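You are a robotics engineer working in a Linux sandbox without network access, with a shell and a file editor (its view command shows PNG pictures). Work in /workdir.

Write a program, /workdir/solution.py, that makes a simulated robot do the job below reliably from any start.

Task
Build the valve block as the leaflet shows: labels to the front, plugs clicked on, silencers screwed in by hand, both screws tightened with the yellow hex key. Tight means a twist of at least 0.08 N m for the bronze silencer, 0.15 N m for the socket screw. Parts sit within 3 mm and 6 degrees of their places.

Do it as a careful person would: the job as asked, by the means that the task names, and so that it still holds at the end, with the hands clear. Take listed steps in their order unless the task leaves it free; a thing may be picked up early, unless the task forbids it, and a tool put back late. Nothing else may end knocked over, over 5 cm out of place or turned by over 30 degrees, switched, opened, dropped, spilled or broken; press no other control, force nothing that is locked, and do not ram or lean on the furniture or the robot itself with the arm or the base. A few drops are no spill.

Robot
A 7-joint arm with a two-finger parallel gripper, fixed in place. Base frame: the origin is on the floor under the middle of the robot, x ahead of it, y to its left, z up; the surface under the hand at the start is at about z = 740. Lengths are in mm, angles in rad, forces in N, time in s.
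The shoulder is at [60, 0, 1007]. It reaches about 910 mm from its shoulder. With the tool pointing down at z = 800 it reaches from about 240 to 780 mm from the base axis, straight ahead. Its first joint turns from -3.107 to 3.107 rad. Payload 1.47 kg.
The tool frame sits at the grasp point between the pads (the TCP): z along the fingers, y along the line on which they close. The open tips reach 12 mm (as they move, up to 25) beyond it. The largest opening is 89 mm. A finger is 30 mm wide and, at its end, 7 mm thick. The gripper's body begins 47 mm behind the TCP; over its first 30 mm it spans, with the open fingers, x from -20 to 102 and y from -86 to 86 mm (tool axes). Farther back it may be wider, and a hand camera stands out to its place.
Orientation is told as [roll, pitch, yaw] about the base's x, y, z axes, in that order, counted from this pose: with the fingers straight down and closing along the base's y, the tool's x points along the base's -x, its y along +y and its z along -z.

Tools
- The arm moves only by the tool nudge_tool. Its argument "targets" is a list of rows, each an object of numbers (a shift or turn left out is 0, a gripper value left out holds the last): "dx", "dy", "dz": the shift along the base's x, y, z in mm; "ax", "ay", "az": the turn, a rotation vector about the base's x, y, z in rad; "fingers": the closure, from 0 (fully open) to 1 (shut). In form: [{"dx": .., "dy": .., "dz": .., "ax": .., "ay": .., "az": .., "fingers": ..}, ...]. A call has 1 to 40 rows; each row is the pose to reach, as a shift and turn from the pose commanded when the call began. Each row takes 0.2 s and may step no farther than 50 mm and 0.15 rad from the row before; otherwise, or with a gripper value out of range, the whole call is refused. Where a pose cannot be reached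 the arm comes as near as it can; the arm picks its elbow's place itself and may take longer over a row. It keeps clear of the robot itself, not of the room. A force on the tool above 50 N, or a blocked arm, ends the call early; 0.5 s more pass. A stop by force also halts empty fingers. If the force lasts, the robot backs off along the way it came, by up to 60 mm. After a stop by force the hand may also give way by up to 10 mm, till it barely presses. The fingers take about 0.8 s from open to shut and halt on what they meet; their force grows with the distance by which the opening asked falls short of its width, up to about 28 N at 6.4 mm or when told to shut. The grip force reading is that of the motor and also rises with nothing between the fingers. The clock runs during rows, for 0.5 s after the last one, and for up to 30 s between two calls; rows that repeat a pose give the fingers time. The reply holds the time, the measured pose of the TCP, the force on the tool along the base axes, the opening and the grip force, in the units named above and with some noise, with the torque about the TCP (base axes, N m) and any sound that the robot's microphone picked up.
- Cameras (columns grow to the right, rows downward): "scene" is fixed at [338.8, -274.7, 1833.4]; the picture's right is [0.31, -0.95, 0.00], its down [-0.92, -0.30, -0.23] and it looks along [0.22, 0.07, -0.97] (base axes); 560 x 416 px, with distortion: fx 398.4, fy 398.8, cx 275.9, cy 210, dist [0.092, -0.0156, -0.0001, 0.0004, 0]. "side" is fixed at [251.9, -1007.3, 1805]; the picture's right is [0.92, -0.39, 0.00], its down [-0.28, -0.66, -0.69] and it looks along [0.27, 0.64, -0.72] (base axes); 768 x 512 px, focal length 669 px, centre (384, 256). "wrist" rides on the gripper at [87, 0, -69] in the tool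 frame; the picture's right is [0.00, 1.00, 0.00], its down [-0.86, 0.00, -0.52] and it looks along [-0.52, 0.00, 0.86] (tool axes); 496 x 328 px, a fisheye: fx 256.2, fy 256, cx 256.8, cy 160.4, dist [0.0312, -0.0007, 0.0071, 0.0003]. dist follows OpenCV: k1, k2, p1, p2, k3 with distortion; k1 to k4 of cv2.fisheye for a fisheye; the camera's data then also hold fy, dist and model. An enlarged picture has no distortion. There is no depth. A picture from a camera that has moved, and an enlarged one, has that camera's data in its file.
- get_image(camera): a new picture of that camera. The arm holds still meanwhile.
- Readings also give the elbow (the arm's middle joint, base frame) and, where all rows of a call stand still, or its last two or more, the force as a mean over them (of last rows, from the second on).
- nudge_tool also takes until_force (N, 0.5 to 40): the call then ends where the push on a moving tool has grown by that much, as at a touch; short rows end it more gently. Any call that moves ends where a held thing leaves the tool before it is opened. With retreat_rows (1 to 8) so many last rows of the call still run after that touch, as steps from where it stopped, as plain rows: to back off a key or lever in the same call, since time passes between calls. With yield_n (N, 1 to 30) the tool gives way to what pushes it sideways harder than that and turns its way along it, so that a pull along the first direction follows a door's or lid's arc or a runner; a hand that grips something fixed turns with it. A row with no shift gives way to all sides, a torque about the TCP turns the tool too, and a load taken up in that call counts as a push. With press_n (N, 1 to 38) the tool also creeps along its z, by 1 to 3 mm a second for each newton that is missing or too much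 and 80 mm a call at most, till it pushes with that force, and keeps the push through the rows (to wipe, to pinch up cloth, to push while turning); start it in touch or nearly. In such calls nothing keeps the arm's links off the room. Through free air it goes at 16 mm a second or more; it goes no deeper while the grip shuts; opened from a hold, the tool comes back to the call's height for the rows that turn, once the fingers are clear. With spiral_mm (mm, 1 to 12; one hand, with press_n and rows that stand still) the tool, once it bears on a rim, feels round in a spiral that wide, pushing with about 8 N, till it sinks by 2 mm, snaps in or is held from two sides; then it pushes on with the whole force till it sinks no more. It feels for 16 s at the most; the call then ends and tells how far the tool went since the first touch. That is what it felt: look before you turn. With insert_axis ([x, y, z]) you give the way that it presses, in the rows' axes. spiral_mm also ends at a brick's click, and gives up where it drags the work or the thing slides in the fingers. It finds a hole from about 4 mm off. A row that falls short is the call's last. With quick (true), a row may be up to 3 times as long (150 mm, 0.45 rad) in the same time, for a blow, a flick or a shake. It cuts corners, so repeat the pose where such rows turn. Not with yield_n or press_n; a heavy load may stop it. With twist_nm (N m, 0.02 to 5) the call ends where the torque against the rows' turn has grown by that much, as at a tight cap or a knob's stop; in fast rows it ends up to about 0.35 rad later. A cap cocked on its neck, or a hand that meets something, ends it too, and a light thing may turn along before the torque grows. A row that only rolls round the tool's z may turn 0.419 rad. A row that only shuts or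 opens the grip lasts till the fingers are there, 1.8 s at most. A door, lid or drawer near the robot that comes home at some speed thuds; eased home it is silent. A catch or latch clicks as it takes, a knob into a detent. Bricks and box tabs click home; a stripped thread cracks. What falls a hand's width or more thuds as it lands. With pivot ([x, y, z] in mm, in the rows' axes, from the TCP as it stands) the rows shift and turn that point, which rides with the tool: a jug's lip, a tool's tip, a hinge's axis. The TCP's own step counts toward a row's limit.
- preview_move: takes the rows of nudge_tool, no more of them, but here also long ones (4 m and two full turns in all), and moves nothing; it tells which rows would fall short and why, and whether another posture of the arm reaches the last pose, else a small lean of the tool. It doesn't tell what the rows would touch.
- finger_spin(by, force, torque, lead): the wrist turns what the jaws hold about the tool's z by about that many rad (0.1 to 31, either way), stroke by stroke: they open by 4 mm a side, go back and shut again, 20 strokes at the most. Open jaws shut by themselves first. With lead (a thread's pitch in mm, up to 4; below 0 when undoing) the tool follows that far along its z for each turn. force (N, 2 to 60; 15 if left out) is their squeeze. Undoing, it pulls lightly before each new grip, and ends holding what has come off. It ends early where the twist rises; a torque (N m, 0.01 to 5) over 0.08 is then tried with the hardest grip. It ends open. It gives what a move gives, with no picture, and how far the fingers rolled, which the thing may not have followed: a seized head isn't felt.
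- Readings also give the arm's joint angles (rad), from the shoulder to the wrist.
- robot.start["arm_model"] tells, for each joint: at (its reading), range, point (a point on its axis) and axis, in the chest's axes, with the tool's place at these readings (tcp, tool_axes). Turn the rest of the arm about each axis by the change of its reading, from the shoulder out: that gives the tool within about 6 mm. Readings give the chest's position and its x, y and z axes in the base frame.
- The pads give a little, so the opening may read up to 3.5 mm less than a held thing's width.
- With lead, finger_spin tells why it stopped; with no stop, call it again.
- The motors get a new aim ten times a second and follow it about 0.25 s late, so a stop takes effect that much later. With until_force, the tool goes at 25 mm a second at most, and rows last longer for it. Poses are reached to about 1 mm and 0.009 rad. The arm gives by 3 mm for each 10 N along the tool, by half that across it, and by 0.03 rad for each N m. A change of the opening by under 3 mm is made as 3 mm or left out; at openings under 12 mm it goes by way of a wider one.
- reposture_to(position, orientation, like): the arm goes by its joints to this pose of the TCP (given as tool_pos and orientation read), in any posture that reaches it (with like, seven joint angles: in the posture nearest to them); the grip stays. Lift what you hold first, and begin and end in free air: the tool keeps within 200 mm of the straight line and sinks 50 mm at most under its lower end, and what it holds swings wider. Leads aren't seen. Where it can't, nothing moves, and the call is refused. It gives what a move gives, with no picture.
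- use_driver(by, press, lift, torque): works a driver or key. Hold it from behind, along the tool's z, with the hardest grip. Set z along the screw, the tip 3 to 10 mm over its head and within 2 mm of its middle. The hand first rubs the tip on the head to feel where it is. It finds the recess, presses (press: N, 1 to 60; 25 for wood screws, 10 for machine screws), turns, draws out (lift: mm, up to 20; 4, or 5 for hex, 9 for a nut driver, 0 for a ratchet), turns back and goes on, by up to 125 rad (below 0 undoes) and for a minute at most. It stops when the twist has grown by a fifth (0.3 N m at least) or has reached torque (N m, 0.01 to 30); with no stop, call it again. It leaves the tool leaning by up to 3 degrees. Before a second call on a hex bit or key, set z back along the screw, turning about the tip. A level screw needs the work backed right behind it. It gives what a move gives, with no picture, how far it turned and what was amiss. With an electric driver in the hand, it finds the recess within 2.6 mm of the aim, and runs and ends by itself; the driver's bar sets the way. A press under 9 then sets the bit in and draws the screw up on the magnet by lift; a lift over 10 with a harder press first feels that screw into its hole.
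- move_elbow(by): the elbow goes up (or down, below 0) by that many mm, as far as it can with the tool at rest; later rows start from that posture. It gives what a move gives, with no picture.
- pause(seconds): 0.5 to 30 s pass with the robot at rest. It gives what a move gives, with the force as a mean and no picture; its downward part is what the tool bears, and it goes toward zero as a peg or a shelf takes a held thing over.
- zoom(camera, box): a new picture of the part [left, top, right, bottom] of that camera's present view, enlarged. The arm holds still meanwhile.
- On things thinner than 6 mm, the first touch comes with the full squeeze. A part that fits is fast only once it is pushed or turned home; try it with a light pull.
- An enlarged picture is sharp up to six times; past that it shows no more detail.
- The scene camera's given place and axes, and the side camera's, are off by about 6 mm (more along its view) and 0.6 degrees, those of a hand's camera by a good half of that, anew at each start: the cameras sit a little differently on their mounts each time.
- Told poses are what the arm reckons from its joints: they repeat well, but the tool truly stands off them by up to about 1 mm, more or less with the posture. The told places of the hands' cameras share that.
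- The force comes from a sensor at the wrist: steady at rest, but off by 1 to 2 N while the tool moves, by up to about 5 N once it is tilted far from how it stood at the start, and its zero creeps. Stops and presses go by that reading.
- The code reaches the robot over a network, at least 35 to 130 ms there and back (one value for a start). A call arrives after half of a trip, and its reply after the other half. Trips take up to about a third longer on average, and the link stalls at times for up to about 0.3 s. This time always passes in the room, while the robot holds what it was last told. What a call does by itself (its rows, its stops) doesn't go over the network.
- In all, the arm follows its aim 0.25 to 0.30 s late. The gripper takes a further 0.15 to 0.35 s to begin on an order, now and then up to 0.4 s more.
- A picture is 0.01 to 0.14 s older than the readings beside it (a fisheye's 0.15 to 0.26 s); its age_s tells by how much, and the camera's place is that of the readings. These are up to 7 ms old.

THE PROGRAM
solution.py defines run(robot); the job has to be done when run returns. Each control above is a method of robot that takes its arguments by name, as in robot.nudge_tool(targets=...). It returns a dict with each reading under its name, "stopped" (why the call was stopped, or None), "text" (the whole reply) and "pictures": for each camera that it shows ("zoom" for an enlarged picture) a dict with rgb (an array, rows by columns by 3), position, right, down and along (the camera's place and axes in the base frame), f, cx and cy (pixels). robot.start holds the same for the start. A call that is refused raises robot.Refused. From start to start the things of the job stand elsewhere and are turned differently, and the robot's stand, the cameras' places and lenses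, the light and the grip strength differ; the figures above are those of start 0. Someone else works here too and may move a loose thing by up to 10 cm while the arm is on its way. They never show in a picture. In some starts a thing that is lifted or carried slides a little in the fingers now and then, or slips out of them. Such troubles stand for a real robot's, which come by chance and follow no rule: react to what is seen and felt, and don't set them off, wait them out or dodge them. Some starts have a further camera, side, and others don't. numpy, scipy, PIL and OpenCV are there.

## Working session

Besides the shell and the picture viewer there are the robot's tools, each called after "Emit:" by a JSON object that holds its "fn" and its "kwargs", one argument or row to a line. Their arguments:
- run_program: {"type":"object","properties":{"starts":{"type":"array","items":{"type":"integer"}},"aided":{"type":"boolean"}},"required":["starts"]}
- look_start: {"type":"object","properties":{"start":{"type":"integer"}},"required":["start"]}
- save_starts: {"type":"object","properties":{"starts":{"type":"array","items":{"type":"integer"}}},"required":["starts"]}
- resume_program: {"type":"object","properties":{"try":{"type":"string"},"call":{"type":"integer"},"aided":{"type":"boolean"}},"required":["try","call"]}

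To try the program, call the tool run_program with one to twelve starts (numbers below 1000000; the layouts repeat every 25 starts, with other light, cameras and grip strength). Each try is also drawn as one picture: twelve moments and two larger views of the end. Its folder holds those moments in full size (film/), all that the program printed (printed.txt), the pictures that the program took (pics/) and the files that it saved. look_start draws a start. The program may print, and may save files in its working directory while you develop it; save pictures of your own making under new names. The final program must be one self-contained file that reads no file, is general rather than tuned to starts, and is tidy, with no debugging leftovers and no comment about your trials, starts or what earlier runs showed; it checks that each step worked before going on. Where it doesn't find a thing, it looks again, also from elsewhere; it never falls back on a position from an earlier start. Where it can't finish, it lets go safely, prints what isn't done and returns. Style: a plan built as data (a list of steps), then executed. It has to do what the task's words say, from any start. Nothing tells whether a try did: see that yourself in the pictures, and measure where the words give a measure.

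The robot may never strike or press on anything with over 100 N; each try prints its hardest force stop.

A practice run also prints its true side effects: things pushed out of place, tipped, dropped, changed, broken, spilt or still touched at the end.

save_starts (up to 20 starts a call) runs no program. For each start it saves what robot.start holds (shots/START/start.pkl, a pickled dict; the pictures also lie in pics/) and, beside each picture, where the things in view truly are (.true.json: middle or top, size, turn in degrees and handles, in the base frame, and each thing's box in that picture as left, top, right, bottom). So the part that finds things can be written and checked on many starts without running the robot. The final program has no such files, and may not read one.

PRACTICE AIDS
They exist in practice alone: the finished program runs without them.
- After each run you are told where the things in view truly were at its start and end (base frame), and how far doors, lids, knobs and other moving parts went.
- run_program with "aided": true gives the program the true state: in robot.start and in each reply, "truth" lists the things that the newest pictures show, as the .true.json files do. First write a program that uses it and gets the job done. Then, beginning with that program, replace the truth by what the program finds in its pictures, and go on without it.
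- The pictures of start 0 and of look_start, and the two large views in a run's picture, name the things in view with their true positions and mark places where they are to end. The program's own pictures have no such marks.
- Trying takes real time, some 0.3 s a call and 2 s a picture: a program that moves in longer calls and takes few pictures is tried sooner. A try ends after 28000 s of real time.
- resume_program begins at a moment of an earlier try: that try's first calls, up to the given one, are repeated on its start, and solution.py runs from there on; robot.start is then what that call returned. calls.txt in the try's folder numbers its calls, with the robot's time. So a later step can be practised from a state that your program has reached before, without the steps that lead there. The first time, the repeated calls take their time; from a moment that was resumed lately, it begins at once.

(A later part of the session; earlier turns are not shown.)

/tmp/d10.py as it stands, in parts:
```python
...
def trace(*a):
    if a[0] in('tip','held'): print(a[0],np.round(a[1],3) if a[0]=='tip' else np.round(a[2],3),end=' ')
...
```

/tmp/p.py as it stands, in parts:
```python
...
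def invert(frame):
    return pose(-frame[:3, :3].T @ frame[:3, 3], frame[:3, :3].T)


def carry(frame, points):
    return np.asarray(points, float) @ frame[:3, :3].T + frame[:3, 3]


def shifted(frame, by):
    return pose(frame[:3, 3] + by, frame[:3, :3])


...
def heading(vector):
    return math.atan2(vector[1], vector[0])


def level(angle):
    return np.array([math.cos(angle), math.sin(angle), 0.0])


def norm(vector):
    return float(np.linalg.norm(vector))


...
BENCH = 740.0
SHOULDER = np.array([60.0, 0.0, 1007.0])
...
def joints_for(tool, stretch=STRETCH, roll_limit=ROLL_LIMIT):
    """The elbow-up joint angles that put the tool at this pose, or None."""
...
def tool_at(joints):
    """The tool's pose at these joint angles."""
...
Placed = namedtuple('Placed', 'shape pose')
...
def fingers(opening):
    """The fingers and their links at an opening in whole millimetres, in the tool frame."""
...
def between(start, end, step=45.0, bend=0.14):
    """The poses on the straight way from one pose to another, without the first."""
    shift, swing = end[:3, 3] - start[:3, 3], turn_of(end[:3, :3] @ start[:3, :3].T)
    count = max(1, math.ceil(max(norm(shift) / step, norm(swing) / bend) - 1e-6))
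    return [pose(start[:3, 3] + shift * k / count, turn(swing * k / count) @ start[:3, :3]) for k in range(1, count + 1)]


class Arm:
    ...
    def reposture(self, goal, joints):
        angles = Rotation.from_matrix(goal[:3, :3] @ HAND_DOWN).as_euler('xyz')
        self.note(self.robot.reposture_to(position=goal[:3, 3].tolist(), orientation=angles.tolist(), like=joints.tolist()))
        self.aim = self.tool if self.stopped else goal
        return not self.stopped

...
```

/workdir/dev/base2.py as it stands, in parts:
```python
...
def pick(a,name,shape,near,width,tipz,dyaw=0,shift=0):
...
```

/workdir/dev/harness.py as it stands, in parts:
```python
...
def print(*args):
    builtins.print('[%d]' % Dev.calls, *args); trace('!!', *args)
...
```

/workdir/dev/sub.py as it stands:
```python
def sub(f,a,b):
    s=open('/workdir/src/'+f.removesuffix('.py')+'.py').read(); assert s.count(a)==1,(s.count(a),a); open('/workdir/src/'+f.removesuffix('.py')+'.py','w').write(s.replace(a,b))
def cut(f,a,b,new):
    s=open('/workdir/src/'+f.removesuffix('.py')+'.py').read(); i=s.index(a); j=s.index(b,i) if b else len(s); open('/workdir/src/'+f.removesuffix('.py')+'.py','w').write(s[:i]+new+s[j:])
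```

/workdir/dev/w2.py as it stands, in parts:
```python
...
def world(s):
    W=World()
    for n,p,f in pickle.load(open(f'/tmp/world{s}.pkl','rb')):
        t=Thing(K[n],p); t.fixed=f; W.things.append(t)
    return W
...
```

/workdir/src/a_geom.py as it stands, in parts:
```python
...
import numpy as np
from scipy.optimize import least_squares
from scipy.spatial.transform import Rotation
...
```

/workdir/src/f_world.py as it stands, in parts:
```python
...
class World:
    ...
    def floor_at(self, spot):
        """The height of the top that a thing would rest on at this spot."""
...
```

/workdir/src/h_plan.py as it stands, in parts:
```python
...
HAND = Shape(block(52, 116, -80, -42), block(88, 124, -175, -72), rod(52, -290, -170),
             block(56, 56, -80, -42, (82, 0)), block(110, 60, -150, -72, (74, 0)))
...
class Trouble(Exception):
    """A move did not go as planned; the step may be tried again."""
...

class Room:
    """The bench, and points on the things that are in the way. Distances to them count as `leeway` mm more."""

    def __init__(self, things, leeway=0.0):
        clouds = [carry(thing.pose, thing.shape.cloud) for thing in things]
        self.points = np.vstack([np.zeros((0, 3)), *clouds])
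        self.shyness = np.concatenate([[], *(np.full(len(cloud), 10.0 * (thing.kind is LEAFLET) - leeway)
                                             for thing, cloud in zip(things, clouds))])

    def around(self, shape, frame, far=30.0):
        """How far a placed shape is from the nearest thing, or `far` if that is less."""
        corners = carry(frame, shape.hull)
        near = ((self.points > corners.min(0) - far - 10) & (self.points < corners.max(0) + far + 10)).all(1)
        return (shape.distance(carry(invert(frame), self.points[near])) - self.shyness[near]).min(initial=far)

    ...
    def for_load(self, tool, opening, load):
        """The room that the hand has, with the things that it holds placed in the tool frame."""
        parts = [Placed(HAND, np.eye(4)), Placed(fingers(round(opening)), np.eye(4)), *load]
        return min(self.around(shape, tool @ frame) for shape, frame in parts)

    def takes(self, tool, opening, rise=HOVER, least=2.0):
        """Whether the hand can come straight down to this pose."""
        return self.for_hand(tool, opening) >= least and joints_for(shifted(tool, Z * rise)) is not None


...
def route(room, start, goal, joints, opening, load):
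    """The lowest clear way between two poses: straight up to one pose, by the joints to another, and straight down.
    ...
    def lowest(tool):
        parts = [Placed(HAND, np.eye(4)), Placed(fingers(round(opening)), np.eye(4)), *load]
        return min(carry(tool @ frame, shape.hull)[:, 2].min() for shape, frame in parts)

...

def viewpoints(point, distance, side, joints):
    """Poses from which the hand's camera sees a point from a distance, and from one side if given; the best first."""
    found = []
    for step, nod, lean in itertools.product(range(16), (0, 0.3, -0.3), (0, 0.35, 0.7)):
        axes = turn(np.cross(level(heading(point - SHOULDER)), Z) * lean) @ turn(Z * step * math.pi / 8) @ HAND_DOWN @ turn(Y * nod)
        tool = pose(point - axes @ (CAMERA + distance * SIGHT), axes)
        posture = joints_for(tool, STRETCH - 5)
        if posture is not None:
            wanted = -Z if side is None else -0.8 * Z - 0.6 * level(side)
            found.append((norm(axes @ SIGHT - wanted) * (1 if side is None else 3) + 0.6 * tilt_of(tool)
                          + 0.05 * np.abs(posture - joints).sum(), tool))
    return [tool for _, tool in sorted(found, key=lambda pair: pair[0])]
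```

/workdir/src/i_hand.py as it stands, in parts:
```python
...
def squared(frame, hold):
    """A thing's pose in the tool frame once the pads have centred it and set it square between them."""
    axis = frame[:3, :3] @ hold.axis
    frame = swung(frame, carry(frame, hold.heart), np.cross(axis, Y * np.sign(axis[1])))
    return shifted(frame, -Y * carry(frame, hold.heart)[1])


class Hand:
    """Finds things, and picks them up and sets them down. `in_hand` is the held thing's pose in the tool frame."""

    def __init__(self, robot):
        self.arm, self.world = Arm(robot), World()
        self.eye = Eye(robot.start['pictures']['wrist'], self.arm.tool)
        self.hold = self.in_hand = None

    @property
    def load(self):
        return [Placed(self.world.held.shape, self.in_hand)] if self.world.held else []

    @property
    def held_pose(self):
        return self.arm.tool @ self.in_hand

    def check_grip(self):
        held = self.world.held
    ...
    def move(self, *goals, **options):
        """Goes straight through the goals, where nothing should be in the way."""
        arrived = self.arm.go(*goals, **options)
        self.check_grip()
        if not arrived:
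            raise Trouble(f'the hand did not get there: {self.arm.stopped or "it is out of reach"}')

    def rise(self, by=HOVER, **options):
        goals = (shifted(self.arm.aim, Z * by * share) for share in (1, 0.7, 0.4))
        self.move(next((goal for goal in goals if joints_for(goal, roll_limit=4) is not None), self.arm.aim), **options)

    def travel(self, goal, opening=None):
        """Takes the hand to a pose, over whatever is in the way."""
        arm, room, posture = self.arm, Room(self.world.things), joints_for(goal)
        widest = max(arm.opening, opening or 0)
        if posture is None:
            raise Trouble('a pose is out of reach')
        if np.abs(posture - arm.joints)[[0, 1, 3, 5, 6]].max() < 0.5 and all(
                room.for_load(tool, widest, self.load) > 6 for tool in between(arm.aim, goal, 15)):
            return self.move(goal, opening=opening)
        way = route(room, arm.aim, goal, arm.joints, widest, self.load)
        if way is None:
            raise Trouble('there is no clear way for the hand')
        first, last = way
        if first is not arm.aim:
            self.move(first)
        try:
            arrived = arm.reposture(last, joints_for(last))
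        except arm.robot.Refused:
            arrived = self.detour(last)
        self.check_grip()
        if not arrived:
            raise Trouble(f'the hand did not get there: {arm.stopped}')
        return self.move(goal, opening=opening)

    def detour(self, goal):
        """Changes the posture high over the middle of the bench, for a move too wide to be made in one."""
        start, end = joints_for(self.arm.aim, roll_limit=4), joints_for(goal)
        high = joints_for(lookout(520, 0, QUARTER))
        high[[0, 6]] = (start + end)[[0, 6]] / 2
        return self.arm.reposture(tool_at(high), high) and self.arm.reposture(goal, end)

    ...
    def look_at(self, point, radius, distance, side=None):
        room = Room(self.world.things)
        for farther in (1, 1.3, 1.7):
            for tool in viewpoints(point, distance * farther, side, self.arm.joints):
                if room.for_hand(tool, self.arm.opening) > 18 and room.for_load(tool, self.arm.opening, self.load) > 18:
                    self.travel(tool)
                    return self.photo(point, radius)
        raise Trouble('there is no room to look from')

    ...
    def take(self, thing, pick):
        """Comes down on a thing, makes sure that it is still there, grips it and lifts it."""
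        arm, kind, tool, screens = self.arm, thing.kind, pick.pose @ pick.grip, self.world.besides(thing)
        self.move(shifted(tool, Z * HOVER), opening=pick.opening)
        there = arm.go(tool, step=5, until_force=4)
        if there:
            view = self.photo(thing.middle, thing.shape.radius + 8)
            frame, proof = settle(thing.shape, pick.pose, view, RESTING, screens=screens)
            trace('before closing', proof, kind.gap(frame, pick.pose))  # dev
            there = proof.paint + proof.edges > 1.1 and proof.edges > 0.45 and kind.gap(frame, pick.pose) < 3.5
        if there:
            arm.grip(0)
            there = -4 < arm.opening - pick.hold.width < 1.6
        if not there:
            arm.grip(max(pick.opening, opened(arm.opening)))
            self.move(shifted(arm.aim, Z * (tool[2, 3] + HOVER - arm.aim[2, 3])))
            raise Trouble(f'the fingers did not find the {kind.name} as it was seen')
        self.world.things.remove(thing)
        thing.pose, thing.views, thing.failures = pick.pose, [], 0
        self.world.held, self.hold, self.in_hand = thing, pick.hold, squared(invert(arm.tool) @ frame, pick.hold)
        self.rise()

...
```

```bash
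cd /workdir; for d in 022_start9 025_start109 025_start100 025_start104 030_start105 026_start112 026_start113 026_start114 026_start115 027_start112 027_start113 027_start114 027_start115 028_start112 028_start114 028_start115 028_start116; do echo "== $d"; grep "pick silencer\|pick screw\|noticed silencer\|noticed screw\|!!\|DROP\|drop" runs/$d/log.txt | awk '$1>27' | cut -c1-125 | head -14; done | head -190; cat dev/x2.py
```

```text
== 022_start9
  32   72.8 pick silencer <[ 536.6 -258.1  766.2] yaw 0.15 zz 1.00> 18 <[ 0.  0. 41.] yaw 1.57 zz -1.00> None
  38   81.4 !! start the left silencer in its port: the silencer slipped out of the fingers
  41   83.9 noticed silencer <[ 461.2 -292.5  749.8] yaw 1.83 zz -0.04> P(a680 s1.00 p0.88 e0.77 m203)
  43   87.2 pick silencer <[ 559.7 -292.   766. ] yaw -0.55 zz 1.00> 18 <[ 0.  0. 41.] yaw 1.57 zz -1.00> None
 111  254.5 !! start the right silencer in its port: no sure way to pick the silencer was found
 113  285.5 !! start the right silencer in its port: no sure way to pick the silencer was found
 115  316.5 !! start the right silencer in its port: no sure way to pick the silencer was found
 117  347.6 !! start the right silencer in its port: no sure way to pick the silencer was found
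 119  378.6 !! start the right silencer in its port: no sure way to pick the silencer was found
 121  409.7 !! start the right silencer in its port: no sure way to pick the silencer was found
 123  440.7 !! start the right silencer in its port: no sure way to pick the silencer was found
 125  471.7 !! start the right silencer in its port: no sure way to pick the silencer was found
 127  504.1 !! Not done from step 3 start the right silencer in its port
== 025_start109
  29   63.5 pick silencer <[ 535.8 -257.7  766.1] yaw 0.04 zz 1.00> 19 <[ 0.  0. 41.] yaw 1.57 zz -1.00> None
  88  192.0 pick silencer <[ 559.8 -292.2  766. ] yaw -1.13 zz 1.00> 19 <[ 0.  0. 41.] yaw 1.57 zz -1.00> None
  93  199.7 !! start the right silencer in its port: the silencer slipped out of the fingers
  96  202.3 noticed silencer <[ 479.2 -138.   749.8] yaw -0.33 zz -0.04> P(a480 s0.70 p0.89 e0.77 m104)
  99  207.0 pick silencer <[ 479.9 -137.3  749.8] yaw -0.32 zz -0.04> 19 <[ 0.  20.6 32. ] yaw 1.57 zz -0.77> None
 403  704.3 pick screw <[ 583.8 -326.4  766. ] yaw 2.53 zz 1.00> 13 <[ 0.  0. 27.] yaw 1.57 zz -1.00> None
 462  836.5 pick screw <[ 608.1 -361.2  766. ] yaw -0.18 zz 1.00> 13 <[ 0.  0. 27.] yaw 1.57 zz -1.00> None
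 483  865.0 pick screw <[ 608.6 -362.   765.9] yaw -0.43 zz 1.00> 13 <[ 0.  0. 27.] yaw 1.57 zz -1.00> None
 620 1107.5 !! tighten the left screw with the key: the screw has stuck short of its seat
 781 1302.4 !! done
== 025_start100
  50   71.3 noticed silencer <[ 552.8 -421.7  765.9] yaw 0.08 zz 1.00> P(a485 s1.00 p0.92 e0.77 m189)
  50   71.3 noticed silencer <[ 544.9 -463.4  766. ] yaw 0.08 zz 1.00> P(a438 s1.00 p0.91 e0.75 m169)
  50   71.3 noticed screw <[ 537.3 -504.3  766. ] yaw -1.33 zz 1.00> P(a149 s1.00 p0.89 e0.99 m84)
  50   71.3 noticed screw <[ 529.6 -545.4  766.1] yaw -0.46 zz 1.00> P(a139 s1.00 p0.91 e0.98 m74)
  53  104.1 pick silencer <[ 552.6 -422.   766. ] yaw -0.44 zz 1.00> 19 <[ 0.  0. 41.] yaw 1.57 zz -1.00> None
 110  230.2 pick silencer <[ 545.  -462.5  766. ] yaw -2.53 zz 1.00> 19 <[ 0.  0. 41.] yaw 1.57 zz -1.00> None
 402  717.3 !! put a plug on valve 3: the plug is not on its seat
 431  767.3 !! put a plug on valve 3: the plug is not where it was
 547  923.8 !! see that plug 3 has clicked on: the plug has not clicked on
 551  933.6 !! see that plug 3 has clicked on: the plug has not clicked on
 555  943.3 !! see that plug 3 has clicked on: the plug has not clicked on
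 587  991.1 pick screw <[ 538.  -503.7  766.2] yaw 2.33 zz 1.00> 13 <[ 0.  0. 27.] yaw 1.57 zz -1.00> None
 650 1137.8 pick screw <[ 529.5 -545.6  766.1] yaw -0.46 zz 1.00> 13 <[ 0.   2.1 28.3] yaw 1.57 zz -1.00> None
 656 1147.8 !! start the right screw in its post: the screw slipped out of the fingers
== 025_start104
  28   64.6 pick silencer <[ 534.2 -213.3  766.1] yaw 0.17 zz 1.00> 19 <[ 0.  0. 41.] yaw 1.57 zz -1.00> None
  89  193.8 pick silencer <[ 558.2 -247.3  766.1] yaw -2.09 zz 1.00> 19 <[ 0.  0. 41.] yaw 1.57 zz -1.00> None
 245  453.8 !! put the blanking block on station 4: the blanking block is not where it was
 402  695.0 pick screw <[ 582.6 -281.2  766.1] yaw 2.88 zz 1.00> 13 <[ 0.  0. 27.] yaw 1.57 zz -1.00> None
 467  841.3 pick screw <[ 606.6 -315.8  766.2] yaw 2.09 zz 1.00> 13 <[ 0.  0. 27.] yaw 1.57 zz -1.00> None
 472  849.4 !! start the right screw in its post: the screw slipped out of the fingers
 475  855.6 noticed screw <[ 685.9 -386.1  746.3] yaw 2.02 zz 0.15> P(a257 s1.00 p0.86 e0.55 m30)
 478  867.0 !! start the right screw in its post: no sure way to pick the screw was found
 480  879.3 !! start the right screw in its post: no sure way to pick the screw was found
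 482  891.7 !! start the right screw in its post: no sure way to pick the screw was found
 484  903.3 !! start the right screw in its post: no sure way to pick the screw was found
 486  915.0 !! start the right screw in its post: no sure way to pick the screw was found
 488  927.1 !! start the right screw in its post: no sure way to pick the screw was found
 490  939.5 !! start the right screw in its post: no sure way to pick the screw was found
== 030_start105
  28   67.0 pick silencer <[ 568.1 -377.3  766. ] yaw -0.32 zz 1.00> 19 <[ 0.  0. 41.] yaw 1.57 zz -1.00> None
  89  192.3 pick silencer <[ 551.8 -414.   766. ] yaw 3.14 zz 1.00> 19 <[ 0.  0. 41.] yaw 1.57 zz -1.00> None
 220  413.8 !! put a valve on station 3: the valve slipped out of the fingers
 353  629.5 !! put a plug on valve 2: the plug slipped out of the fingers
 389  695.3 !! put a plug on valve 2: the plug slipped out of the fingers
 408  731.2 !! put a plug on valve 2: the plug slipped out of the fingers
 520  923.4 pick screw <[ 534.8 -452.   766.2] yaw 2.12 zz 1.00> 13 <[ 0.  0. 27.] yaw 1.57 zz -1.00> None
 526  932.2 !! start the left screw in its post: the screw slipped out of the fingers
 529  938.4 noticed screw <[ 405.9 -806.9  746.3] yaw 1.73 zz 0.15> P(a160 s0.60 p0.94 e0.98 m66)
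 531  943.9 pick screw <[ 518.  -491.4  766.3] yaw -0.30 zz 1.00> 13 <[ 0.  0. 27.] yaw 1.57 zz -1.00> None
 601 1096.7 !! start the right screw in its post: the screw is not where it was
 605 1102.5 noticed screw <[  499.  -1147.    746.3] yaw -1.51 zz 0.15> P(a264 s1.00 p0.89 e0.57 m40)
 605 1102.5 !! start the right screw in its post: there is no room to look from
 605 1102.5 !! start the right screw in its post: there is no room to look from
== 026_start112
== 026_start113
== 026_start114
== 026_start115
== 027_start112
  29   73.0 pick silencer <[ 601.9 -290.   766. ] yaw -0.69 zz 1.00> 19 <[ 0.  0. 41.] yaw 1.57 zz -1.00> None
  37   84.1 !! start the left silencer in its port: DROPPED on purpose at [ 620. -170.  873.]
  39   86.2 noticed silencer <[ 640.5 -257.7  749.8] yaw -1.48 zz -0.04> P(a661 s1.00 p0.88 e0.92 m287)
  41  100.8 pick silencer <[ 589.1 -331.5  765.9] yaw -0.89 zz 1.00> 19 <[ 0.  0. 41.] yaw 1.57 zz -1.00> None
  70  147.7 !! start the right silencer in its port: no sure way to pick the silencer was found
  73  180.4 !! start the right silencer in its port: no sure way to pick the silencer was found
  75  211.4 !! start the right silencer in its port: no sure way to pick the silencer was found
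  77  242.4 !! start the right silencer in its port: no sure way to pick the silencer was found
  79  273.4 !! start the right silencer in its port: no sure way to pick the silencer was found
  81  304.5 !! start the right silencer in its port: no sure way to pick the silencer was found
  83  335.5 !! start the right silencer in its port: no sure way to pick the silencer was found
  85  366.6 !! start the right silencer in its port: no sure way to pick the silencer was found
  87  399.2 !! Not done from step 3 start the right silencer in its port
== 027_start113
  29   67.0 pick silencer <[ 472.4 -113.8  766. ] yaw -0.44 zz 1.00> 19 <[ 0.  0. 41.] yaw 1.57 zz -1.00> None
  37   78.8 !! start the left silencer in its port: DROPPED on purpose at [508. -69. 863.]
  39   80.9 noticed silencer <[532.1 -79.7 749.8] yaw 1.04 zz -0.04> P(a677 s1.00 p0.90 e0.86 m232)
  41   85.3 pick silencer <[ 487.9 -152.9  766. ] yaw -0.77 zz 1.00> 19 <[ 0.  0. 41.] yaw 1.57 zz -1.00> None
  67  134.4 pick silencer <[532.1 -79.6 749.8] yaw 1.02 zz -0.04> 19 <[ 0.  18.7 23. ] yaw -1.57 zz 0.00> <[453.1 -23.4 749.8
  82  167.7 pick silencer <[453.5 -23.1 749.8] yaw 0.39 zz -0.04> 19 <[ 0.  20.2 30.9] yaw 1.57 zz -0.82> <[460. -40. 747.] y
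  96  193.9 pick silencer <[460.4 -39.3 747. ] yaw -1.05 zz 1.00> 19 <[ 0.  0. 41.] yaw 1.57 zz -1.00> None
 104  206.2 !! start the right silencer in its port: DROPPED on purpose at [591. -67. 855.]
 109  213.7 noticed silencer <[456.4  29.9 749.8] yaw -0.24 zz -0.04> P(a654 s1.00 p0.86 e0.78 m200)
 112  222.1 pick silencer <[456.3  29.9 749.8] yaw -0.23 zz -0.04> 19 <[ 0.  20.2 30.9] yaw 1.57 zz -0.82> <[460.  -0. 747.] 
 127  248.0 pick silencer <[460.6  -1.9 747. ] yaw -0.52 zz 1.00> 19 <[ 0.  0. 41.] yaw 1.57 zz -1.00> None
 179  317.9 pick screw <[ 503.6 -191.8  766. ] yaw 2.81 zz 1.00> 13 <[ 0.  0. 27.] yaw 1.57 zz -1.00> None
 187  330.5 !! start the left screw in its post: DROPPED on purpose at [579. -16. 897.]
 190  335.8 noticed screw <[482.6  27.7 746.3] yaw -2.21 zz 0.15> P(a251 s1.00 p0.88 e0.67 m60)
== 027_start114
  29   62.1 pick silencer <[ 516.8 -331.7  766.2] yaw -0.07 zz 1.00> 19 <[ 0.  0. 41.] yaw 1.57 zz -1.00> None
  34   70.0 !! start the left silencer in its port: the silencer slipped out of the fingers
  36   71.5 noticed silencer <[ 498.4 -293.6  749.8] yaw -2.37 zz -0.04> P(a679 s1.00 p0.83 e0.77 m189)
  38   81.3 pick silencer <[ 543.5 -364.1  766. ] yaw -0.65 zz 1.00> 19 <[ 0.  0. 41.] yaw 1.57 zz -1.00> None
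  46   93.4 !! start the left silencer in its port: DROPPED on purpose at [623. -96. 871.]
  76  136.9 noticed silencer <[403.   22.6 749.8] yaw 2.42 zz -0.04> P(a542 s1.00 p0.82 e0.81 m171)
  79  156.1 !! start the left silencer in its port: the silencer is not where it was
 131  237.9 pick silencer <[ 497.9 -292.8  749.9] yaw -2.36 zz -0.04> 19 <[ 0.  18.7 23. ] yaw -1.57 zz 0.00> <[ 460.  -298. 
 146  265.3 pick silencer <[ 457.4 -298.1  749.8] yaw 3.14 zz -0.04> 19 <[ 0.  20.6 32. ] yaw 1.57 zz -0.77> None
 220  370.7 !! start the right silencer in its port: no silencer is to be seen
 263  433.7 !! start the right silencer in its port: no silencer is to be seen
 306  492.0 !! start the right silencer in its port: no silencer is to be seen
 349  553.3 !! start the right silencer in its port: no silencer is to be seen
 392  614.8 !! start the right silencer in its port: no silencer is to be seen
== 027_start115
  28   68.3 pick silencer <[ 522.4 -312.9  766.1] yaw -0.36 zz 1.00> 19 <[ 0.  0. 41.] yaw 1.57 zz -1.00> None
  36   80.2 !! start the left silencer in its port: DROPPED on purpose at [ 537. -288.  863.]
  38   81.8 noticed silencer <[ 536.5 -290.6  773. ] yaw 3.08 zz 1.00> P(a612 s1.00 p0.92 e0.84 m233)
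  40   85.3 pick silencer <[ 536.2 -291.1  773.1] yaw -0.59 zz 1.00> 19 <[ 0.  0. 41.] yaw 1.57 zz -1.00> None
  65  118.5 pick silencer <[ 540.3 -350.4  766.1] yaw -2.24 zz 1.00> 19 <[ 0.  0. 41.] yaw 1.57 zz -1.00> None
  70  126.6 !! start the right silencer in its port: the silencer slipped out of the fingers
  73  130.6 noticed silencer <[ 539.7 -350.4  765.9] yaw -2.64 zz 1.00> P(a603 s1.00 p0.91 e0.84 m223)
  75  133.5 pick silencer <[ 539.9 -350.6  766. ] yaw -0.55 zz 1.00> 19 <[ 0.  0. 41.] yaw 1.57 zz -1.00> None
  83  145.6 !! start the right silencer in its port: DROPPED on purpose at [ 578. -328.  872.]
  85  147.5 noticed silencer <[ 558.6 -262.7  772.1] yaw 2.56 zz -1.00> P(a511 s1.00 p0.83 e0.90 m216)
  88  155.2 pick silencer <[ 559.  -262.3  772.1] yaw 2.03 zz -1.00> 19 <[ 0. -0.  5.] yaw -1.57 zz 1.00> <[ 504.8 -225.6  76
  94  166.4 !! start the right silencer in its port: the silencer slipped out of the fingers
 106  192.5 !! start the right silencer in its port: the hand did not get there: the held thing left the tool; the commanded 
 112  203.8 noticed silencer <[493.9 428.8 749.8] yaw -2.66 zz -0.04> P(a633 s1.00 p0.96 e0.88 m246)
== 028_start112
  29   73.2 pick silencer <[ 601.8 -290.   766.1] yaw -0.69 zz 1.00> 19 <[ 0.  0. 41.] yaw 1.57 zz -1.00> None
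  35   81.6 !! start the left silencer in its port: the silencer slipped out of the fingers
  37   83.7 noticed silencer <[ 603.1 -289.3  765.6] yaw 2.83 zz 1.00> P(a601 s1.00 p0.97 e0.80 m209)
  39   86.3 pick silencer <[ 600.9 -291.3  765.7] yaw -0.31 zz 1.00> 19 <[ 0.  0. 41.] yaw 1.57 zz -1.00> None
  47   97.7 !! start the left silencer in its port: DROPPED on purpose at [ 616. -195.  872.]
  49   99.4 noticed silencer <[ 657.5 -311.9  749.8] yaw -2.73 zz -0.04> P(a605 s1.00 p0.81 e0.76 m181)
  51  112.2 pick silencer <[ 590.1 -330.3  765.9] yaw -0.61 zz 1.00> 19 <[ 0.  0. 41.] yaw 1.57 zz -1.00> None
  76  156.6 pick silencer <[ 656.6 -313.8  749.8] yaw -2.72 zz -0.04> 39 <[-6.8 21.  12.5] yaw -0.26 zz 0.00> <[ 546.9 -216.6
  90  188.1 pick silencer <[ 545.7 -217.7  749.8] yaw -2.76 zz -0.04> 19 <[ 0.  20.2 30.9] yaw 1.57 zz -0.82> <[ 540. -200.  
 105  213.5 pick silencer <[ 539.5 -199.2  747. ] yaw -3.01 zz 1.00> 19 <[ 0.  0. 41.] yaw 1.57 zz -1.00> None
 113  224.6 !! start the right silencer in its port: DROPPED on purpose at [ 562. -186.  856.]
 116  229.1 noticed silencer <[ 554.5 -171.8  749.8] yaw -2.55 zz -0.04> P(a672 s1.00 p0.90 e0.81 m224)
 119  233.6 pick silencer <[ 554.3 -172.2  749.9] yaw 0.60 zz -0.04> 19 <[  0.  -22.2  22. ] yaw 1.57 zz -0.50> <[ 540. -200.
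 134  258.0 pick silencer <[ 540.5 -198.9  747. ] yaw 0.79 zz 1.00> 19 <[ 0.  0. 41.] yaw 1.57 zz -1.00> None
== 028_start114
  29   66.7 pick silencer <[ 516.8 -331.6  766.2] yaw 0.17 zz 1.00> 19 <[ 0.  0. 41.] yaw 1.57 zz -1.00> None
  37   78.3 !! start the left silencer in its port: DROPPED on purpose at [ 533. -292.  865.]
  40   81.1 noticed silencer <[ 542.9 -293.3  749.8] yaw 0.75 zz -0.04> P(a654 s1.00 p0.94 e0.81 m210)
  42   90.2 pick silencer <[ 543.  -363.8  766.1] yaw -0.69 zz 1.00> 19 <[ 0.  0. 41.] yaw 1.57 zz -1.00> None
  73  135.4 pick silencer <[ 542.  -293.9  749.9] yaw 0.76 zz -0.04> 39 <[ 0.  18.  12.5] yaw -0.00 zz 0.00> <[ 567.3 -267.3 
  88  164.6 pick silencer <[ 567.3 -266.3  749.9] yaw -2.35 zz -0.04> 19 <[  0.  -22.1  20. ] yaw 1.57 zz -0.42> <[ 500. -240
 102  188.7 pick silencer <[ 500. -241.  747.] yaw 1.57 zz 1.00> 19 <[ 0.  0. 41.] yaw 1.57 zz -1.00> None
 110  199.9 !! start the right silencer in its port: DROPPED on purpose at [ 565. -217.  859.]
 113  206.5 noticed silencer <[ 531.3 -294.7  749.8] yaw 1.04 zz -0.04> P(a684 s1.00 p0.93 e0.87 m245)
 115  214.7 pick silencer <[ 530.6 -294.3  749.8] yaw 1.04 zz -0.04> 39 <[ 0.  18.  12.5] yaw -0.00 zz 0.00> <[ 567.3 -267.3 
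 130  243.7 pick silencer <[ 569.6 -263.4  750. ] yaw -2.36 zz -0.04> 19 <[  0.  -22.1  20.1] yaw 1.57 zz -0.42> <[ 500. -240
 137  255.7 !! start the right silencer in its port: the silencer slipped out of the fingers
 141  261.8 noticed silencer <[ 553.  -273.2  749.8] yaw 1.20 zz -0.04> P(a683 s1.00 p0.93 e0.84 m226)
 144  277.6 pick silencer <[ 553.8 -273.1  749.9] yaw 1.17 zz -0.04> 19 <[ 0.  23.6 23. ] yaw -1.57 zz 0.00> <[ 586.9 -296.6 
== 028_start115
  28   71.3 pick silencer <[ 522.3 -312.8  766.1] yaw -0.02 zz 1.00> 19 <[ 0.  0. 41.] yaw 1.57 zz -1.00> None
  36   83.6 !! start the left silencer in its port: DROPPED on purpose at [ 584. -206.  877.]
  38   85.2 noticed silencer <[ 418.1 -359.2  749.8] yaw 1.49 zz -0.04> P(a685 s1.00 p0.84 e0.79 m209)
  41   91.8 pick silencer <[ 540.  -351.   766.1] yaw -0.50 zz 1.00> 19 <[ 0.  0. 41.] yaw 1.57 zz -1.00> None
  67  138.7 pick silencer <[ 418.3 -356.9  749.9] yaw 1.48 zz -0.04> 19 <[ 0.  18.7 23. ] yaw -1.57 zz 0.00> <[ 403.4 -366.9 
  81  167.3 pick silencer <[ 403.  -367.7  749.8] yaw 1.96 zz -0.04> 19 <[ 0.  20.4 31.2] yaw 1.57 zz -0.82> None
  86  176.3 !! start the right silencer in its port: a pose is out of reach
 130  238.9 pick screw <[ 558.6 -388.8  766.1] yaw 2.92 zz 1.00> 13 <[ 0.  0. 27.] yaw 1.57 zz -1.00> None
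 138  251.6 !! start the left screw in its post: DROPPED on purpose at [ 600. -218.  906.]
 141  257.0 noticed screw <[ 509.9 -215.4  746.3] yaw -1.62 zz 0.15> P(a247 s1.00 p0.93 e0.71 m77)
 144  262.1 pick screw <[ 576.4 -426.5  766.2] yaw -0.67 zz 1.00> 13 <[ 0.  0. 27.] yaw 1.57 zz -1.00> None
 167  298.4 pick screw <[ 510.1 -215.2  746.3] yaw 1.53 zz 0.15> 13 <[  0.  -21.6  11.9] yaw 1.57 zz -0.34> <[ 500. -200.  75
 183  324.2 pick screw <[ 500.3 -200.4  757. ] yaw 1.57 zz 1.00> 13 <[ 0.  0. 27.] yaw 1.57 zz -1.00> None
 192  337.2 !! start the right screw in its post: DROPPED on purpose at [ 585. -238.  892.]
== 028_start116
  29   68.7 pick silencer <[ 484.6 -338.2  766.1] yaw -0.30 zz 1.00> 19 <[ 0.  0. 41.] yaw 1.57 zz -1.00> None
  37   81.4 !! start the left silencer in its port: DROPPED on purpose at [ 562. -223.  871.]
  39   82.9 noticed silencer <[ 557.  -329.4  749.8] yaw -1.36 zz -0.04> P(a683 s1.00 p0.89 e0.81 m217)
  41   96.9 pick silencer <[ 479.5 -379.7  765.9] yaw -0.73 zz 1.00> 19 <[ 0.  0. 41.] yaw 1.57 zz -1.00> None
  67  135.9 pick silencer <[ 558.6 -328.3  749.9] yaw 1.79 zz -0.04> 19 <[  0.  -22.1  20.1] yaw 1.57 zz -0.42> <[ 420. -280.
  84  162.6 pick silencer <[ 420.4 -279.7  747. ] yaw 1.31 zz 1.00> 19 <[ 0.  0. 41.] yaw 1.57 zz -1.00> None
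  89  170.5 !! start the right silencer in its port: a pose is out of reach
 133  233.4 pick screw <[ 474.7 -421.8  766.1] yaw -2.09 zz 1.00> 13 <[ 0.  0. 27.] yaw 1.57 zz -1.00> None
 148  257.3 pick screw <[ 470.1 -463.5  766.2] yaw -1.61 zz 1.00> 13 <[ 0.  0. 27.] yaw 1.57 zz -1.00> None
 156  270.2 !! start the left screw in its post: DROPPED on purpose at [ 507. -378.  899.]
 159  273.3 noticed screw <[ 594.  -378.1  746.3] yaw -2.72 zz 0.15> P(a239 s1.00 p0.98 e0.81 m91)

import random
DROPS=('silencer','screw'); _approach=Fitter.approach; _dropped=set(); _rnd=random.Random()
def approach(self, base, seat, way):
    held=self.world.held; key=(held.kind.name, *seat[:2,3].round(-1))
    if held.kind.name in DROPS and key not in _dropped and base.fixed:
        _dropped.add(key); _rnd.seed(int(seat[0,3]*100))
        goal=shifted(seat,Z*way.hover)@invert(self.in_hand); share=_rnd.uniform(0.1,0.7)
        place=self.arm.aim[:3,3]*(1-share)+goal[:3,3]*share; place[2]=max(self.arm.aim[2,3],goal[2,3])+_rnd.uniform(0,20)
        self.travel(pose(place,turn(level(_rnd.uniform(0,7))*0.15)@self.arm.aim[:3,:3]))
        self.world.held=None; self.arm.grip(opened(self.hold.width)); self.arm.rest(); self.world.lost_at=np.r_[place[:2],BENCH]
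        raise Trouble('DROPPED on purpose at %s'%place.round())
    return _approach(self,base,seat,way)
Fitter.approach=approachgrep: runs/026_start112/log.txt: No such file or directory
grep: runs/026_start113/log.txt: No such file or directory
grep: runs/026_start114/log.txt: No such file or directory
grep: runs/026_start115/log.txt: No such file or directory
```

```bash
cd /workdir; python3 - <<'E'
import pickle,glob,numpy as np
np.set_printoptions(precision=2,suppress=True)
for f in sorted(glob.glob('runs/032_start119/state*.pkl')):
    s=pickle.load(open(f,'rb')); print(f[-6:-4], s['arm']['joints'])
E
```

```text
00 [-0.62 -0.21 -0.04  1.86 -0.01  1.49  2.48]
01 [ 0.03  0.35  0.03  1.85 -0.38  0.87 -1.67]
02 [ 0.25  0.56 -0.26  1.61  0.17  1.    0.07]
03 [ 0.32  0.58 -0.35  1.63  0.23  0.98 -0.01]
04 [-0.16  0.63 -0.18  1.47  0.14  1.05  1.2 ]
05 [-0.03  0.67 -0.35  1.48  0.25  1.03 -0.  ]
06 [-0.02  0.49 -0.04  1.72  0.03  0.92  1.5 ]
07 [-0.09  0.5  -0.02  1.71  0.02  0.93  1.45]
08 [-0.15  0.52 -0.01  1.68  0.01  0.94  1.4 ]
09 [-0.19  0.53 -0.03  1.67  0.01  0.94  1.35]
10 [-0.05  0.5  -0.01  1.62  0.02  1.02  1.5 ]
11 [-0.05  0.5  -0.01  1.62  0.02  1.02  1.5 ]
12 [-0.08  0.51 -0.03  1.6   0.01  1.03  1.46]
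13 [-0.08  0.51 -0.03  1.6   0.01  1.03  1.46]
14 [-0.15  0.52 -0.01  1.57  0.01  1.04  1.41]
15 [-0.15  0.52 -0.01  1.57  0.01  1.04  1.41]
16 [-0.23  0.46  0.02  1.69 -0.01  0.99  1.36]
17 [ 0.35  0.44 -0.44  1.71  0.24  1.05  1.  ]
18 [-0.04  0.42  0.05  1.75 -0.02  0.97 -1.82]
19 [ 0.19  0.5  -0.54  1.65  0.24  1.04  1.02]
20 [-0.29  0.48  0.03  1.66 -0.02  1.   -1.83]
21 [-0.1   0.26  0.    1.78  0.3   1.02 -1.38]
22 [ 0.27  0.48 -0.56  1.53 -0.03  1.2   1.62]
23 [-0.56  0.89  0.03  0.98  0.18  1.07 -0.79]
24 [-0.09 -0.07  0.09  1.84  0.01  1.37  1.56]
```

```bash
cd /workdir; cat dev/sub.py; grep -n "for_load\|self.load\|route(" src/*.py dev/w2.py dev/w3.py | cut -c1-170; mkdir -p dev/bak; cp -r src dev/bak/src032
```

```text
def sub(f,a,b):
    s=open('/workdir/src/'+f.removesuffix('.py')+'.py').read(); assert s.count(a)==1,(s.count(a),a); open('/workdir/src/'+f.removesuffix('.py')+'.py','w').write(s.replace(a,b))
def cut(f,a,b,new):
    s=open('/workdir/src/'+f.removesuffix('.py')+'.py').read(); i=s.index(a); j=s.index(b,i) if b else len(s); open('/workdir/src/'+f.removesuffix('.py')+'.py','w').write(s[:i]+new+s[j:])
src/h_plan.py:65:    def for_load(self, tool, opening, load):
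src/h_plan.py:280:def route(room, start, goal, joints, opening, load):
src/h_plan.py:295:        return all(room.for_load(tool, opening, load) >= least and lowest(tool) > BENCH + 10 for tool in tools)
src/h_plan.py:297:    margins = [min(room.for_load(end, opening, load) - 1, 8) for end in (start, goal)]
src/i_hand.py:69:                room.for_load(tool, widest, self.load) > 6 for tool in between(arm.aim, goal, 15)):
src/i_hand.py:71:        way = route(room, arm.aim, goal, arm.joints, widest, self.load)
src/i_hand.py:110:                if room.for_hand(tool, self.arm.opening) > 18 and room.for_load(tool, self.arm.opening, self.load) > 18:
dev/w2.py:25:                r=route(Room(W.besides(t)),a,b,joints_for(a),p.hold.width,[Placed(kind.shape,invert(p.grip))])
```

```bash
cd /workdir; python3 - <<'E'
exec(open('dev/sub.py').read())
sub('a_geom','from scipy.optimize import least_squares','from scipy.ndimage import minimum_filter1d\nfrom scipy.optimize import least_squares')
sub('h_plan','''class Room:
    """The bench''','''def lowest(tool, parts):
    """The height of the lowest point of some shapes that are placed in the tool frame."""
    return min(carry(tool @ frame, shape.hull)[:, 2].min() for shape, frame in parts)


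class Room:
    """The bench''')
cut('h_plan','    def for_load(','    def takes(','''    def for_parts(self, tool, parts):
        """The room that some shapes have that are placed in the tool frame."""
        return min(self.around(shape, tool @ frame) for shape, frame in parts)

    def clears(self, tools, parts, least):
        """Whether such shapes keep off the bench, and have so much room, at all of these poses."""
        return all(lowest(tool, parts) > BENCH + 10 and self.for_parts(tool, parts) >= least for tool in tools)

''')
cut('h_plan','def route(','def viewpoints(','''def route(room, start, goal, joints, parts):
    """The lowest clear way between two poses: straight up, then by the joints, and straight down.

    Gives the poses along its middle part, or None.
    """
    def raised(tool, height):
        if height < lowest(tool, parts) + 3:
            return tool
        up, inward = shifted(tool, Z * (height - lowest(tool, parts))), -level(heading(tool[:3, 3] - SHOULDER))
        drawn = (shifted(up, inward * by) for by in range(0, 240, 12))
        return next((each for each in drawn if joints_for(each, roll_limit=4) is not None), None)

    margins = [min(room.for_parts(end, parts) - 1, 8) for end in (start, goal)]
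    for height in BENCH + np.arange(55, 400, 22):
        first, last = raised(start, height), raised(goal, height)
        if first is None or last is None or joints_for(last) is None:
            continue
        before = joints if first is start else joints_for(first, roll_limit=4)
        swing = joints_for(last) - before
        shares = np.linspace(0, 1, 2 + int(norm(swing * [30, 30, 15, 25, 12, 15, 8])))
        way = [first, *(tool_at(before + share * swing) for share in shares[1:-1]), last]
        if (room.clears(between(start, first, 15), parts, margins[0]) and room.clears(between(goal, last, 15), parts, margins[1])
                and room.clears(way, parts, 12)):
            return way
    return None


def skim(room, way, parts, least):
    """The poses of a way, each let down as far as it and its neighbours keep so much room."""
    def spare(tool):
        return next(by for by in itertools.count(0, 5) if lowest(tool, parts) - by - 5 < BENCH + least
                    or room.for_parts(shifted(tool, Z * (-by - 5)), parts) < least)

    return [shifted(tool, Z * -by) for tool, by in zip(way, minimum_filter1d(list(map(spare, way)), 3))]


''')
cut('i_hand','    @property\n    def load(','    @property\n    def held_pose','''    def parts(self, opening):
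        """The shapes that ride with the tool, placed in its frame."""
        load = [Placed(self.world.held.shape, self.in_hand)] if self.world.held else []
        return [Placed(HAND, np.eye(4)), Placed(fingers(round(opening)), np.eye(4)), *load]

''')
cut('i_hand','    def travel(','    def detour(','''    def travel(self, goal, opening=None):
        """Takes the hand to a pose, over whatever is in the way.

        What it holds upright goes low and slowly, so that it stays near if it should fall.
        """
        arm, held, room, posture = self.arm, self.world.held, Room(self.world.things), joints_for(goal)
        parts, pace = self.parts(max(arm.opening, opening or 0)), 22 if held else 45
        if posture is None:
            raise Trouble('a pose is out of reach')
        if np.abs(posture - arm.joints)[[0, 1, 3, 5, 6]].max() < 0.5 and room.clears(between(arm.aim, goal, 15), parts, 6):
            return self.move(goal, step=pace, opening=opening)
        way = route(room, arm.aim, goal, arm.joints, parts)
        if way is None:
            raise Trouble('there is no clear way for the hand')
        if held and max(map(tilt_of, way)) < 0.3:
            trace('skim', [round(lowest(each, parts) - BENCH) for each in skim(room, way, parts, 11 + held.shape.radius / 10)])  # dev
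            return self.move(*skim(room, way, parts, 11 + held.shape.radius / 10), goal, step=pace)
        if way[0] is not arm.aim:
            self.move(way[0], step=pace)
        try:
            arrived = arm.reposture(way[-1], joints_for(way[-1]))
        except arm.robot.Refused:
            arrived = self.detour(way[-1])
        self.check_grip()
        if not arrived:
            raise Trouble(f'the hand did not get there: {arm.stopped}')
        return self.move(goal, opening=opening)

''')
sub('i_hand','''        room = Room(self.world.things)
        for farther in''','''        room, parts = Room(self.world.things), self.parts(self.arm.opening)
        for farther in''')
sub('i_hand','room.for_load(tool, self.arm.opening, self.load) > 18','room.for_parts(tool, parts) > 18')
sub('i_hand','''squared(invert(arm.tool) @ frame, pick.hold)
        self.rise()''','''squared(invert(arm.tool) @ frame, pick.hold)
        self.rise(12 + max(self.world.floor_at(thing.middle) - lowest(frame, [Placed(thing.shape, np.eye(4))]), 0))''')
E
python3 dev/build.py; sed -n 1,40p dev/w2.py
```

```text
2112 lines
exec(open('/workdir/dev/lib.py').read())
K={k.name:k for k in KINDS}
def world(s):
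    W=World()
    for n,p,f in pickle.load(open(f'/tmp/world{s}.pkl','rb')):
        t=Thing(K[n],p); t.fixed=f; W.things.append(t)
    return W
if __name__=='__main__':
  for s in map(int,sys.argv[1:]):
    W=world(s); M=W.of(MANIFOLD)[0].pose; q=joints_for(lookout(600,10,QUARTER)); line=[]
    for st in PLAN:
        if st.skill is Fitter.mount: kind,place=st.details[:2]
        elif st.skill is Fitter.tighten_with_key: kind,place=KEY,np.array(st.details[1])+Z*4.7
        else: continue
        seat=M@pose(place); t0=time.time()
        suited=lambda h,g: seat_for(seat,kind,Room([t for t in W.things if t.fixed or t.kind is not kind]),h,g)
        serves=lambda h,g: suited(h,g) is not None
        plans=[(t,plan_pick(W,t,serves,q)) for t in W.loose(kind)]
        t,p=min(plans,key=lambda pl:(pl[1] is None,bool(pl[1]) and pl[1].goal is not None))
        d='NONE(%s zz%.1f)'%(t.middle.round(),t.pose[2,2]) if p is None else 'w%d t%.2f%s'%(p.hold.width,tilt_of(p.pose@p.grip),'' if p.goal is None else ' R')
        if p and p.goal is None:
            a=shifted(p.pose@p.grip,Z*55); b=shifted(suited(p.hold,p.grip),Z*WAYS[kind].hover)@p.grip
            if joints_for(b) is None: d+=' UNREACH'
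            else:
                r=route(Room(W.besides(t)),a,b,joints_for(a),p.hold.width,[Placed(kind.shape,invert(p.grip))])
                d+=' NOROUTE' if r is None else ' +%d'%(r[0][2,3]-a[2,3])
        line.append('%s:%s %.0fs'%(kind.name[:3],d,time.time()-t0))
        if kind is not KEY: t.pose=seat; t.fixed=True
    print(s,' | '.join(line))
```

Emit:
{"fn": "run_program", "kwargs": {
  "starts": [105,120,125,122]
}}

```text
start 105: the program ran to its end; ended at 1581 s after 890 calls; force stops 0; side effects: none; picture: runs/033_start105/film.png
truly, at the start (base frame, mm): air valve middle [750.0, 153.0, 760.0], turned -98.0 degrees; air valve middle [689.0, 100.0, 760.0], turned -96.0 degrees; air valve middle [756.0, -14.0, 760.0], turned -145.0 degrees; blanking block middle [757.0, 214.0, 757.0], turned -57.0 degrees; clamp bar middle [440.0, -177.0, 747.0], turned -98.0 degrees; indicator plug middle [586.0, 155.0, 753.0], turned -41.0 degrees; indicator plug middle [520.0, 53.0, 753.0], turned -64.0 degrees; indicator plug middle [730.0, -95.0, 753.0], turned -130.0 degrees; bronze silencer middle [569.0, -376.0, 778.0], turned -114.0 degrees; socket screw middle [535.0, -452.0, 761.0], turned -114.0 degrees; bronze silencer middle [552.0, -414.0, 778.0], turned -114.0 degrees; socket screw middle [518.0, -491.0, 761.0], turned -114.0 degrees
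truly, at the end (base frame, mm): air valve middle [640.0, -196.0, 796.0], turned -90.0 degrees; air valve middle [640.0, -164.0, 796.0], turned -90.0 degrees; air valve middle [640.0, -132.0, 796.0], turned -90.0 degrees; blanking block middle [640.0, -228.0, 793.0], turned -90.0 degrees; clamp bar middle [627.0, -180.0, 817.0], turned -90.0 degrees; indicator plug middle [654.0, -196.0, 823.0], turned 90.0 degrees; indicator plug middle [654.0, -164.0, 823.0], turned -90.0 degrees; indicator plug middle [654.0, -132.0, 823.0], turned 90.0 degrees; bronze silencer middle [658.0, -78.0, 789.0], turned -111.0 degrees; socket screw middle [628.0, -102.0, 819.0], turned -64.0 degrees; bronze silencer middle [658.0, -282.0, 789.0], turned -20.0 degrees; socket screw middle [628.0, -258.0, 820.0], turned -108.0 degrees
[238] put the blanking block on station 4: the fingers did not find the blanking block as it was seen
[242] put the blanking block on station 4: the blanking block is not where it was
[459] start the right screw in its post: the screw slipped out of the fingers
[470] start the right screw in its post: the fingers did not find the screw as it was seen
[477] start the right screw in its post: the fingers did not find the screw as it was seen
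[484] start the right screw in its post: the fingers did not find the screw as it was seen
[595] start the right screw in its post: the screw does not go into its seat
[890] done

start 120: the program ran to its end; ended at 1265 s after 668 calls; force stops 0; side effects: none; picture: runs/033_start120/film.png
truly, at the start (base frame, mm): air valve middle [653.0, 244.0, 760.0], turned -84.0 degrees; air valve middle [799.0, 152.0, 760.0], turned -63.0 degrees; air valve middle [659.0, 107.0, 760.0], turned -76.0 degrees; blanking block middle [638.0, 378.0, 757.0], turned 149.0 degrees; clamp bar middle [756.0, -15.0, 747.0], turned 103.0 degrees; indicator plug middle [545.0, 165.0, 749.0], turned -115.0 degrees; indicator plug middle [467.0, 81.0, 753.0], turned -85.0 degrees; indicator plug middle [544.0, 20.0, 753.0], turned -117.0 degrees; bronze silencer middle [488.0, -277.0, 778.0], turned -88.0 degrees; socket screw middle [490.0, -361.0, 761.0], turned -88.0 degrees; bronze silencer middle [489.0, -319.0, 778.0], turned -88.0 degrees; socket screw middle [492.0, -403.0, 761.0], turned -88.0 degrees; t-handle hex key middle [669.0, -358.0, 801.0], turned -81.0 degrees; parts holder middle [490.0, -340.0, 753.0], turned -88.0 degrees; key holder middle [669.0, -358.0, 766.0], turned -81.0 degrees; leaflet middle [902.0, -153.0, 873.0], turned -90.0 degrees
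truly, at the end (base frame, mm): air valve middle [641.0, -64.0, 796.0], turned -90.0 degrees; air valve middle [641.0, -96.0, 796.0], turned -90.0 degrees; air valve middle [640.0, -32.0, 796.0], turned -90.0 degrees; blanking block middle [640.0, -128.0, 793.0], turned -90.0 degrees; clamp bar middle [627.0, -80.0, 817.0], turned -90.0 degrees; indicator plug middle [654.0, -96.0, 823.0], turned 90.0 degrees; indicator plug middle [654.0, -32.0, 823.0], turned -90.0 degrees; indicator plug middle [654.0, -63.0, 823.0], turned 90.0 degrees; bronze silencer middle [658.0, 22.0, 789.0], turned -53.0 degrees; socket screw middle [628.0, -2.0, 819.0], turned 26.0 degrees; bronze silencer middle [658.0, -182.0, 789.0], turned -44.0 degrees; socket screw middle [628.0, -158.0, 820.0], turned -100.0 degrees; t-handle hex key middle [669.0, -358.0, 801.0], turned -80.0 degrees
[668] done

start 125: the program ran to its end; ended at 1382 s after 765 calls; force stops 1, the hardest at 55 N; side effects: none; picture: runs/033_start125/film.png
truly, at the start (base frame, mm): air valve middle [752.0, 190.0, 760.0], turned -117.0 degrees; air valve middle [770.0, 118.0, 760.0], turned -109.0 degrees; air valve middle [658.0, 73.0, 760.0], turned -76.0 degrees; blanking block middle [676.0, 314.0, 757.0], turned 173.0 degrees; clamp bar middle [390.0, -218.0, 747.0], turned 39.0 degrees; indicator plug middle [536.0, 89.0, 749.0], turned 167.0 degrees; indicator plug middle [698.0, 125.0, 753.0], turned -64.0 degrees; indicator plug middle [645.0, 9.0, 753.0], turned -99.0 degrees; bronze silencer middle [554.0, -422.0, 778.0], turned -101.0 degrees; socket screw middle [538.0, -505.0, 761.0], turned -101.0 degrees; bronze silencer middle [546.0, -464.0, 778.0], turned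 -101.0 degrees; socket screw middle [530.0, -546.0, 761.0], turned -101.0 degrees
truly, at the end (base frame, mm): air valve middle [640.0, -196.0, 796.0], turned -90.0 degrees; air valve middle [640.0, -164.0, 796.0], turned -90.0 degrees; air valve middle [640.0, -132.0, 796.0], turned -90.0 degrees; blanking block middle [640.0, -228.0, 793.0], turned -90.0 degrees; clamp bar middle [627.0, -180.0, 817.0], turned 90.0 degrees; indicator plug middle [654.0, -164.0, 823.0], turned 90.0 degrees; indicator plug middle [654.0, -132.0, 823.0], turned 90.0 degrees; indicator plug middle [654.0, -196.0, 823.0], turned 90.0 degrees; bronze silencer middle [658.0, -78.0, 789.0], turned -73.0 degrees; socket screw middle [628.0, -102.0, 819.0], turned -39.0 degrees; bronze silencer middle [658.0, -282.0, 789.0], turned -10.0 degrees; socket screw middle [628.0, -258.0, 820.0], turned -90.0 degrees
[203] put a valve on station 3: the valve slipped out of the fingers
[265] put a plug on valve 1: the hand did not get there: the force on the tool passed its limit at 55 N (the readings are from after the stop); the commanded pose is now the measured one
[329] put a plug on valve 2: the plug slipped out of the fingers
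[764] done

start 122: the program ran to its end; ended at 1427 s after 824 calls; force stops 0; side effects: none; picture: runs/033_start122/film.png
truly, at the start (base frame, mm): air valve middle [866.0, 255.0, 760.0], turned -111.0 degrees; air valve middle [784.0, 213.0, 760.0], turned -88.0 degrees; air valve middle [770.0, 104.0, 760.0], turned -47.0 degrees; blanking block middle [623.0, 355.0, 757.0], turned 36.0 degrees; clamp bar middle [563.0, -153.0, 747.0], turned -70.0 degrees; indicator plug middle [603.0, 273.0, 753.0], turned -116.0 degrees; indicator plug middle [572.0, 215.0, 753.0], turned -123.0 degrees; indicator plug middle [546.0, 43.0, 753.0], turned -128.0 degrees; bronze silencer middle [645.0, -338.0, 778.0], turned -117.0 degrees; socket screw middle [606.0, -413.0, 761.0], turned -117.0 degrees; bronze silencer middle [625.0, -375.0, 778.0], turned -117.0 degrees; socket screw middle [587.0, -450.0, 761.0], turned -117.0 degrees; parts holder middle [616.0, -394.0, 753.0], turned -117.0 degrees
truly, at the end (base frame, mm): air valve middle [691.0, -95.0, 796.0], turned -90.0 degrees; air valve middle [690.0, -64.0, 796.0], turned -90.0 degrees; air valve middle [690.0, -32.0, 796.0], turned -90.0 degrees; blanking block middle [690.0, -128.0, 793.0], turned -90.0 degrees; clamp bar middle [677.0, -80.0, 817.0], turned -90.0 degrees; indicator plug middle [705.0, -95.0, 823.0], turned 90.0 degrees; indicator plug middle [704.0, -64.0, 823.0], turned -90.0 degrees; indicator plug middle [704.0, -32.0, 823.0], turned 90.0 degrees; bronze silencer middle [708.0, 22.0, 789.0], turned -96.0 degrees; socket screw middle [678.0, -2.0, 819.0], turned -45.0 degrees; bronze silencer middle [708.0, -182.0, 789.0], turned -70.0 degrees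; socket screw middle [678.0, -158.0, 820.0], turned -106.0 degrees
[292] put a plug on valve 1: the plug slipped out of the fingers
[689] tighten the right screw with the key: the hex key has slid in the fingers
[822] done
```

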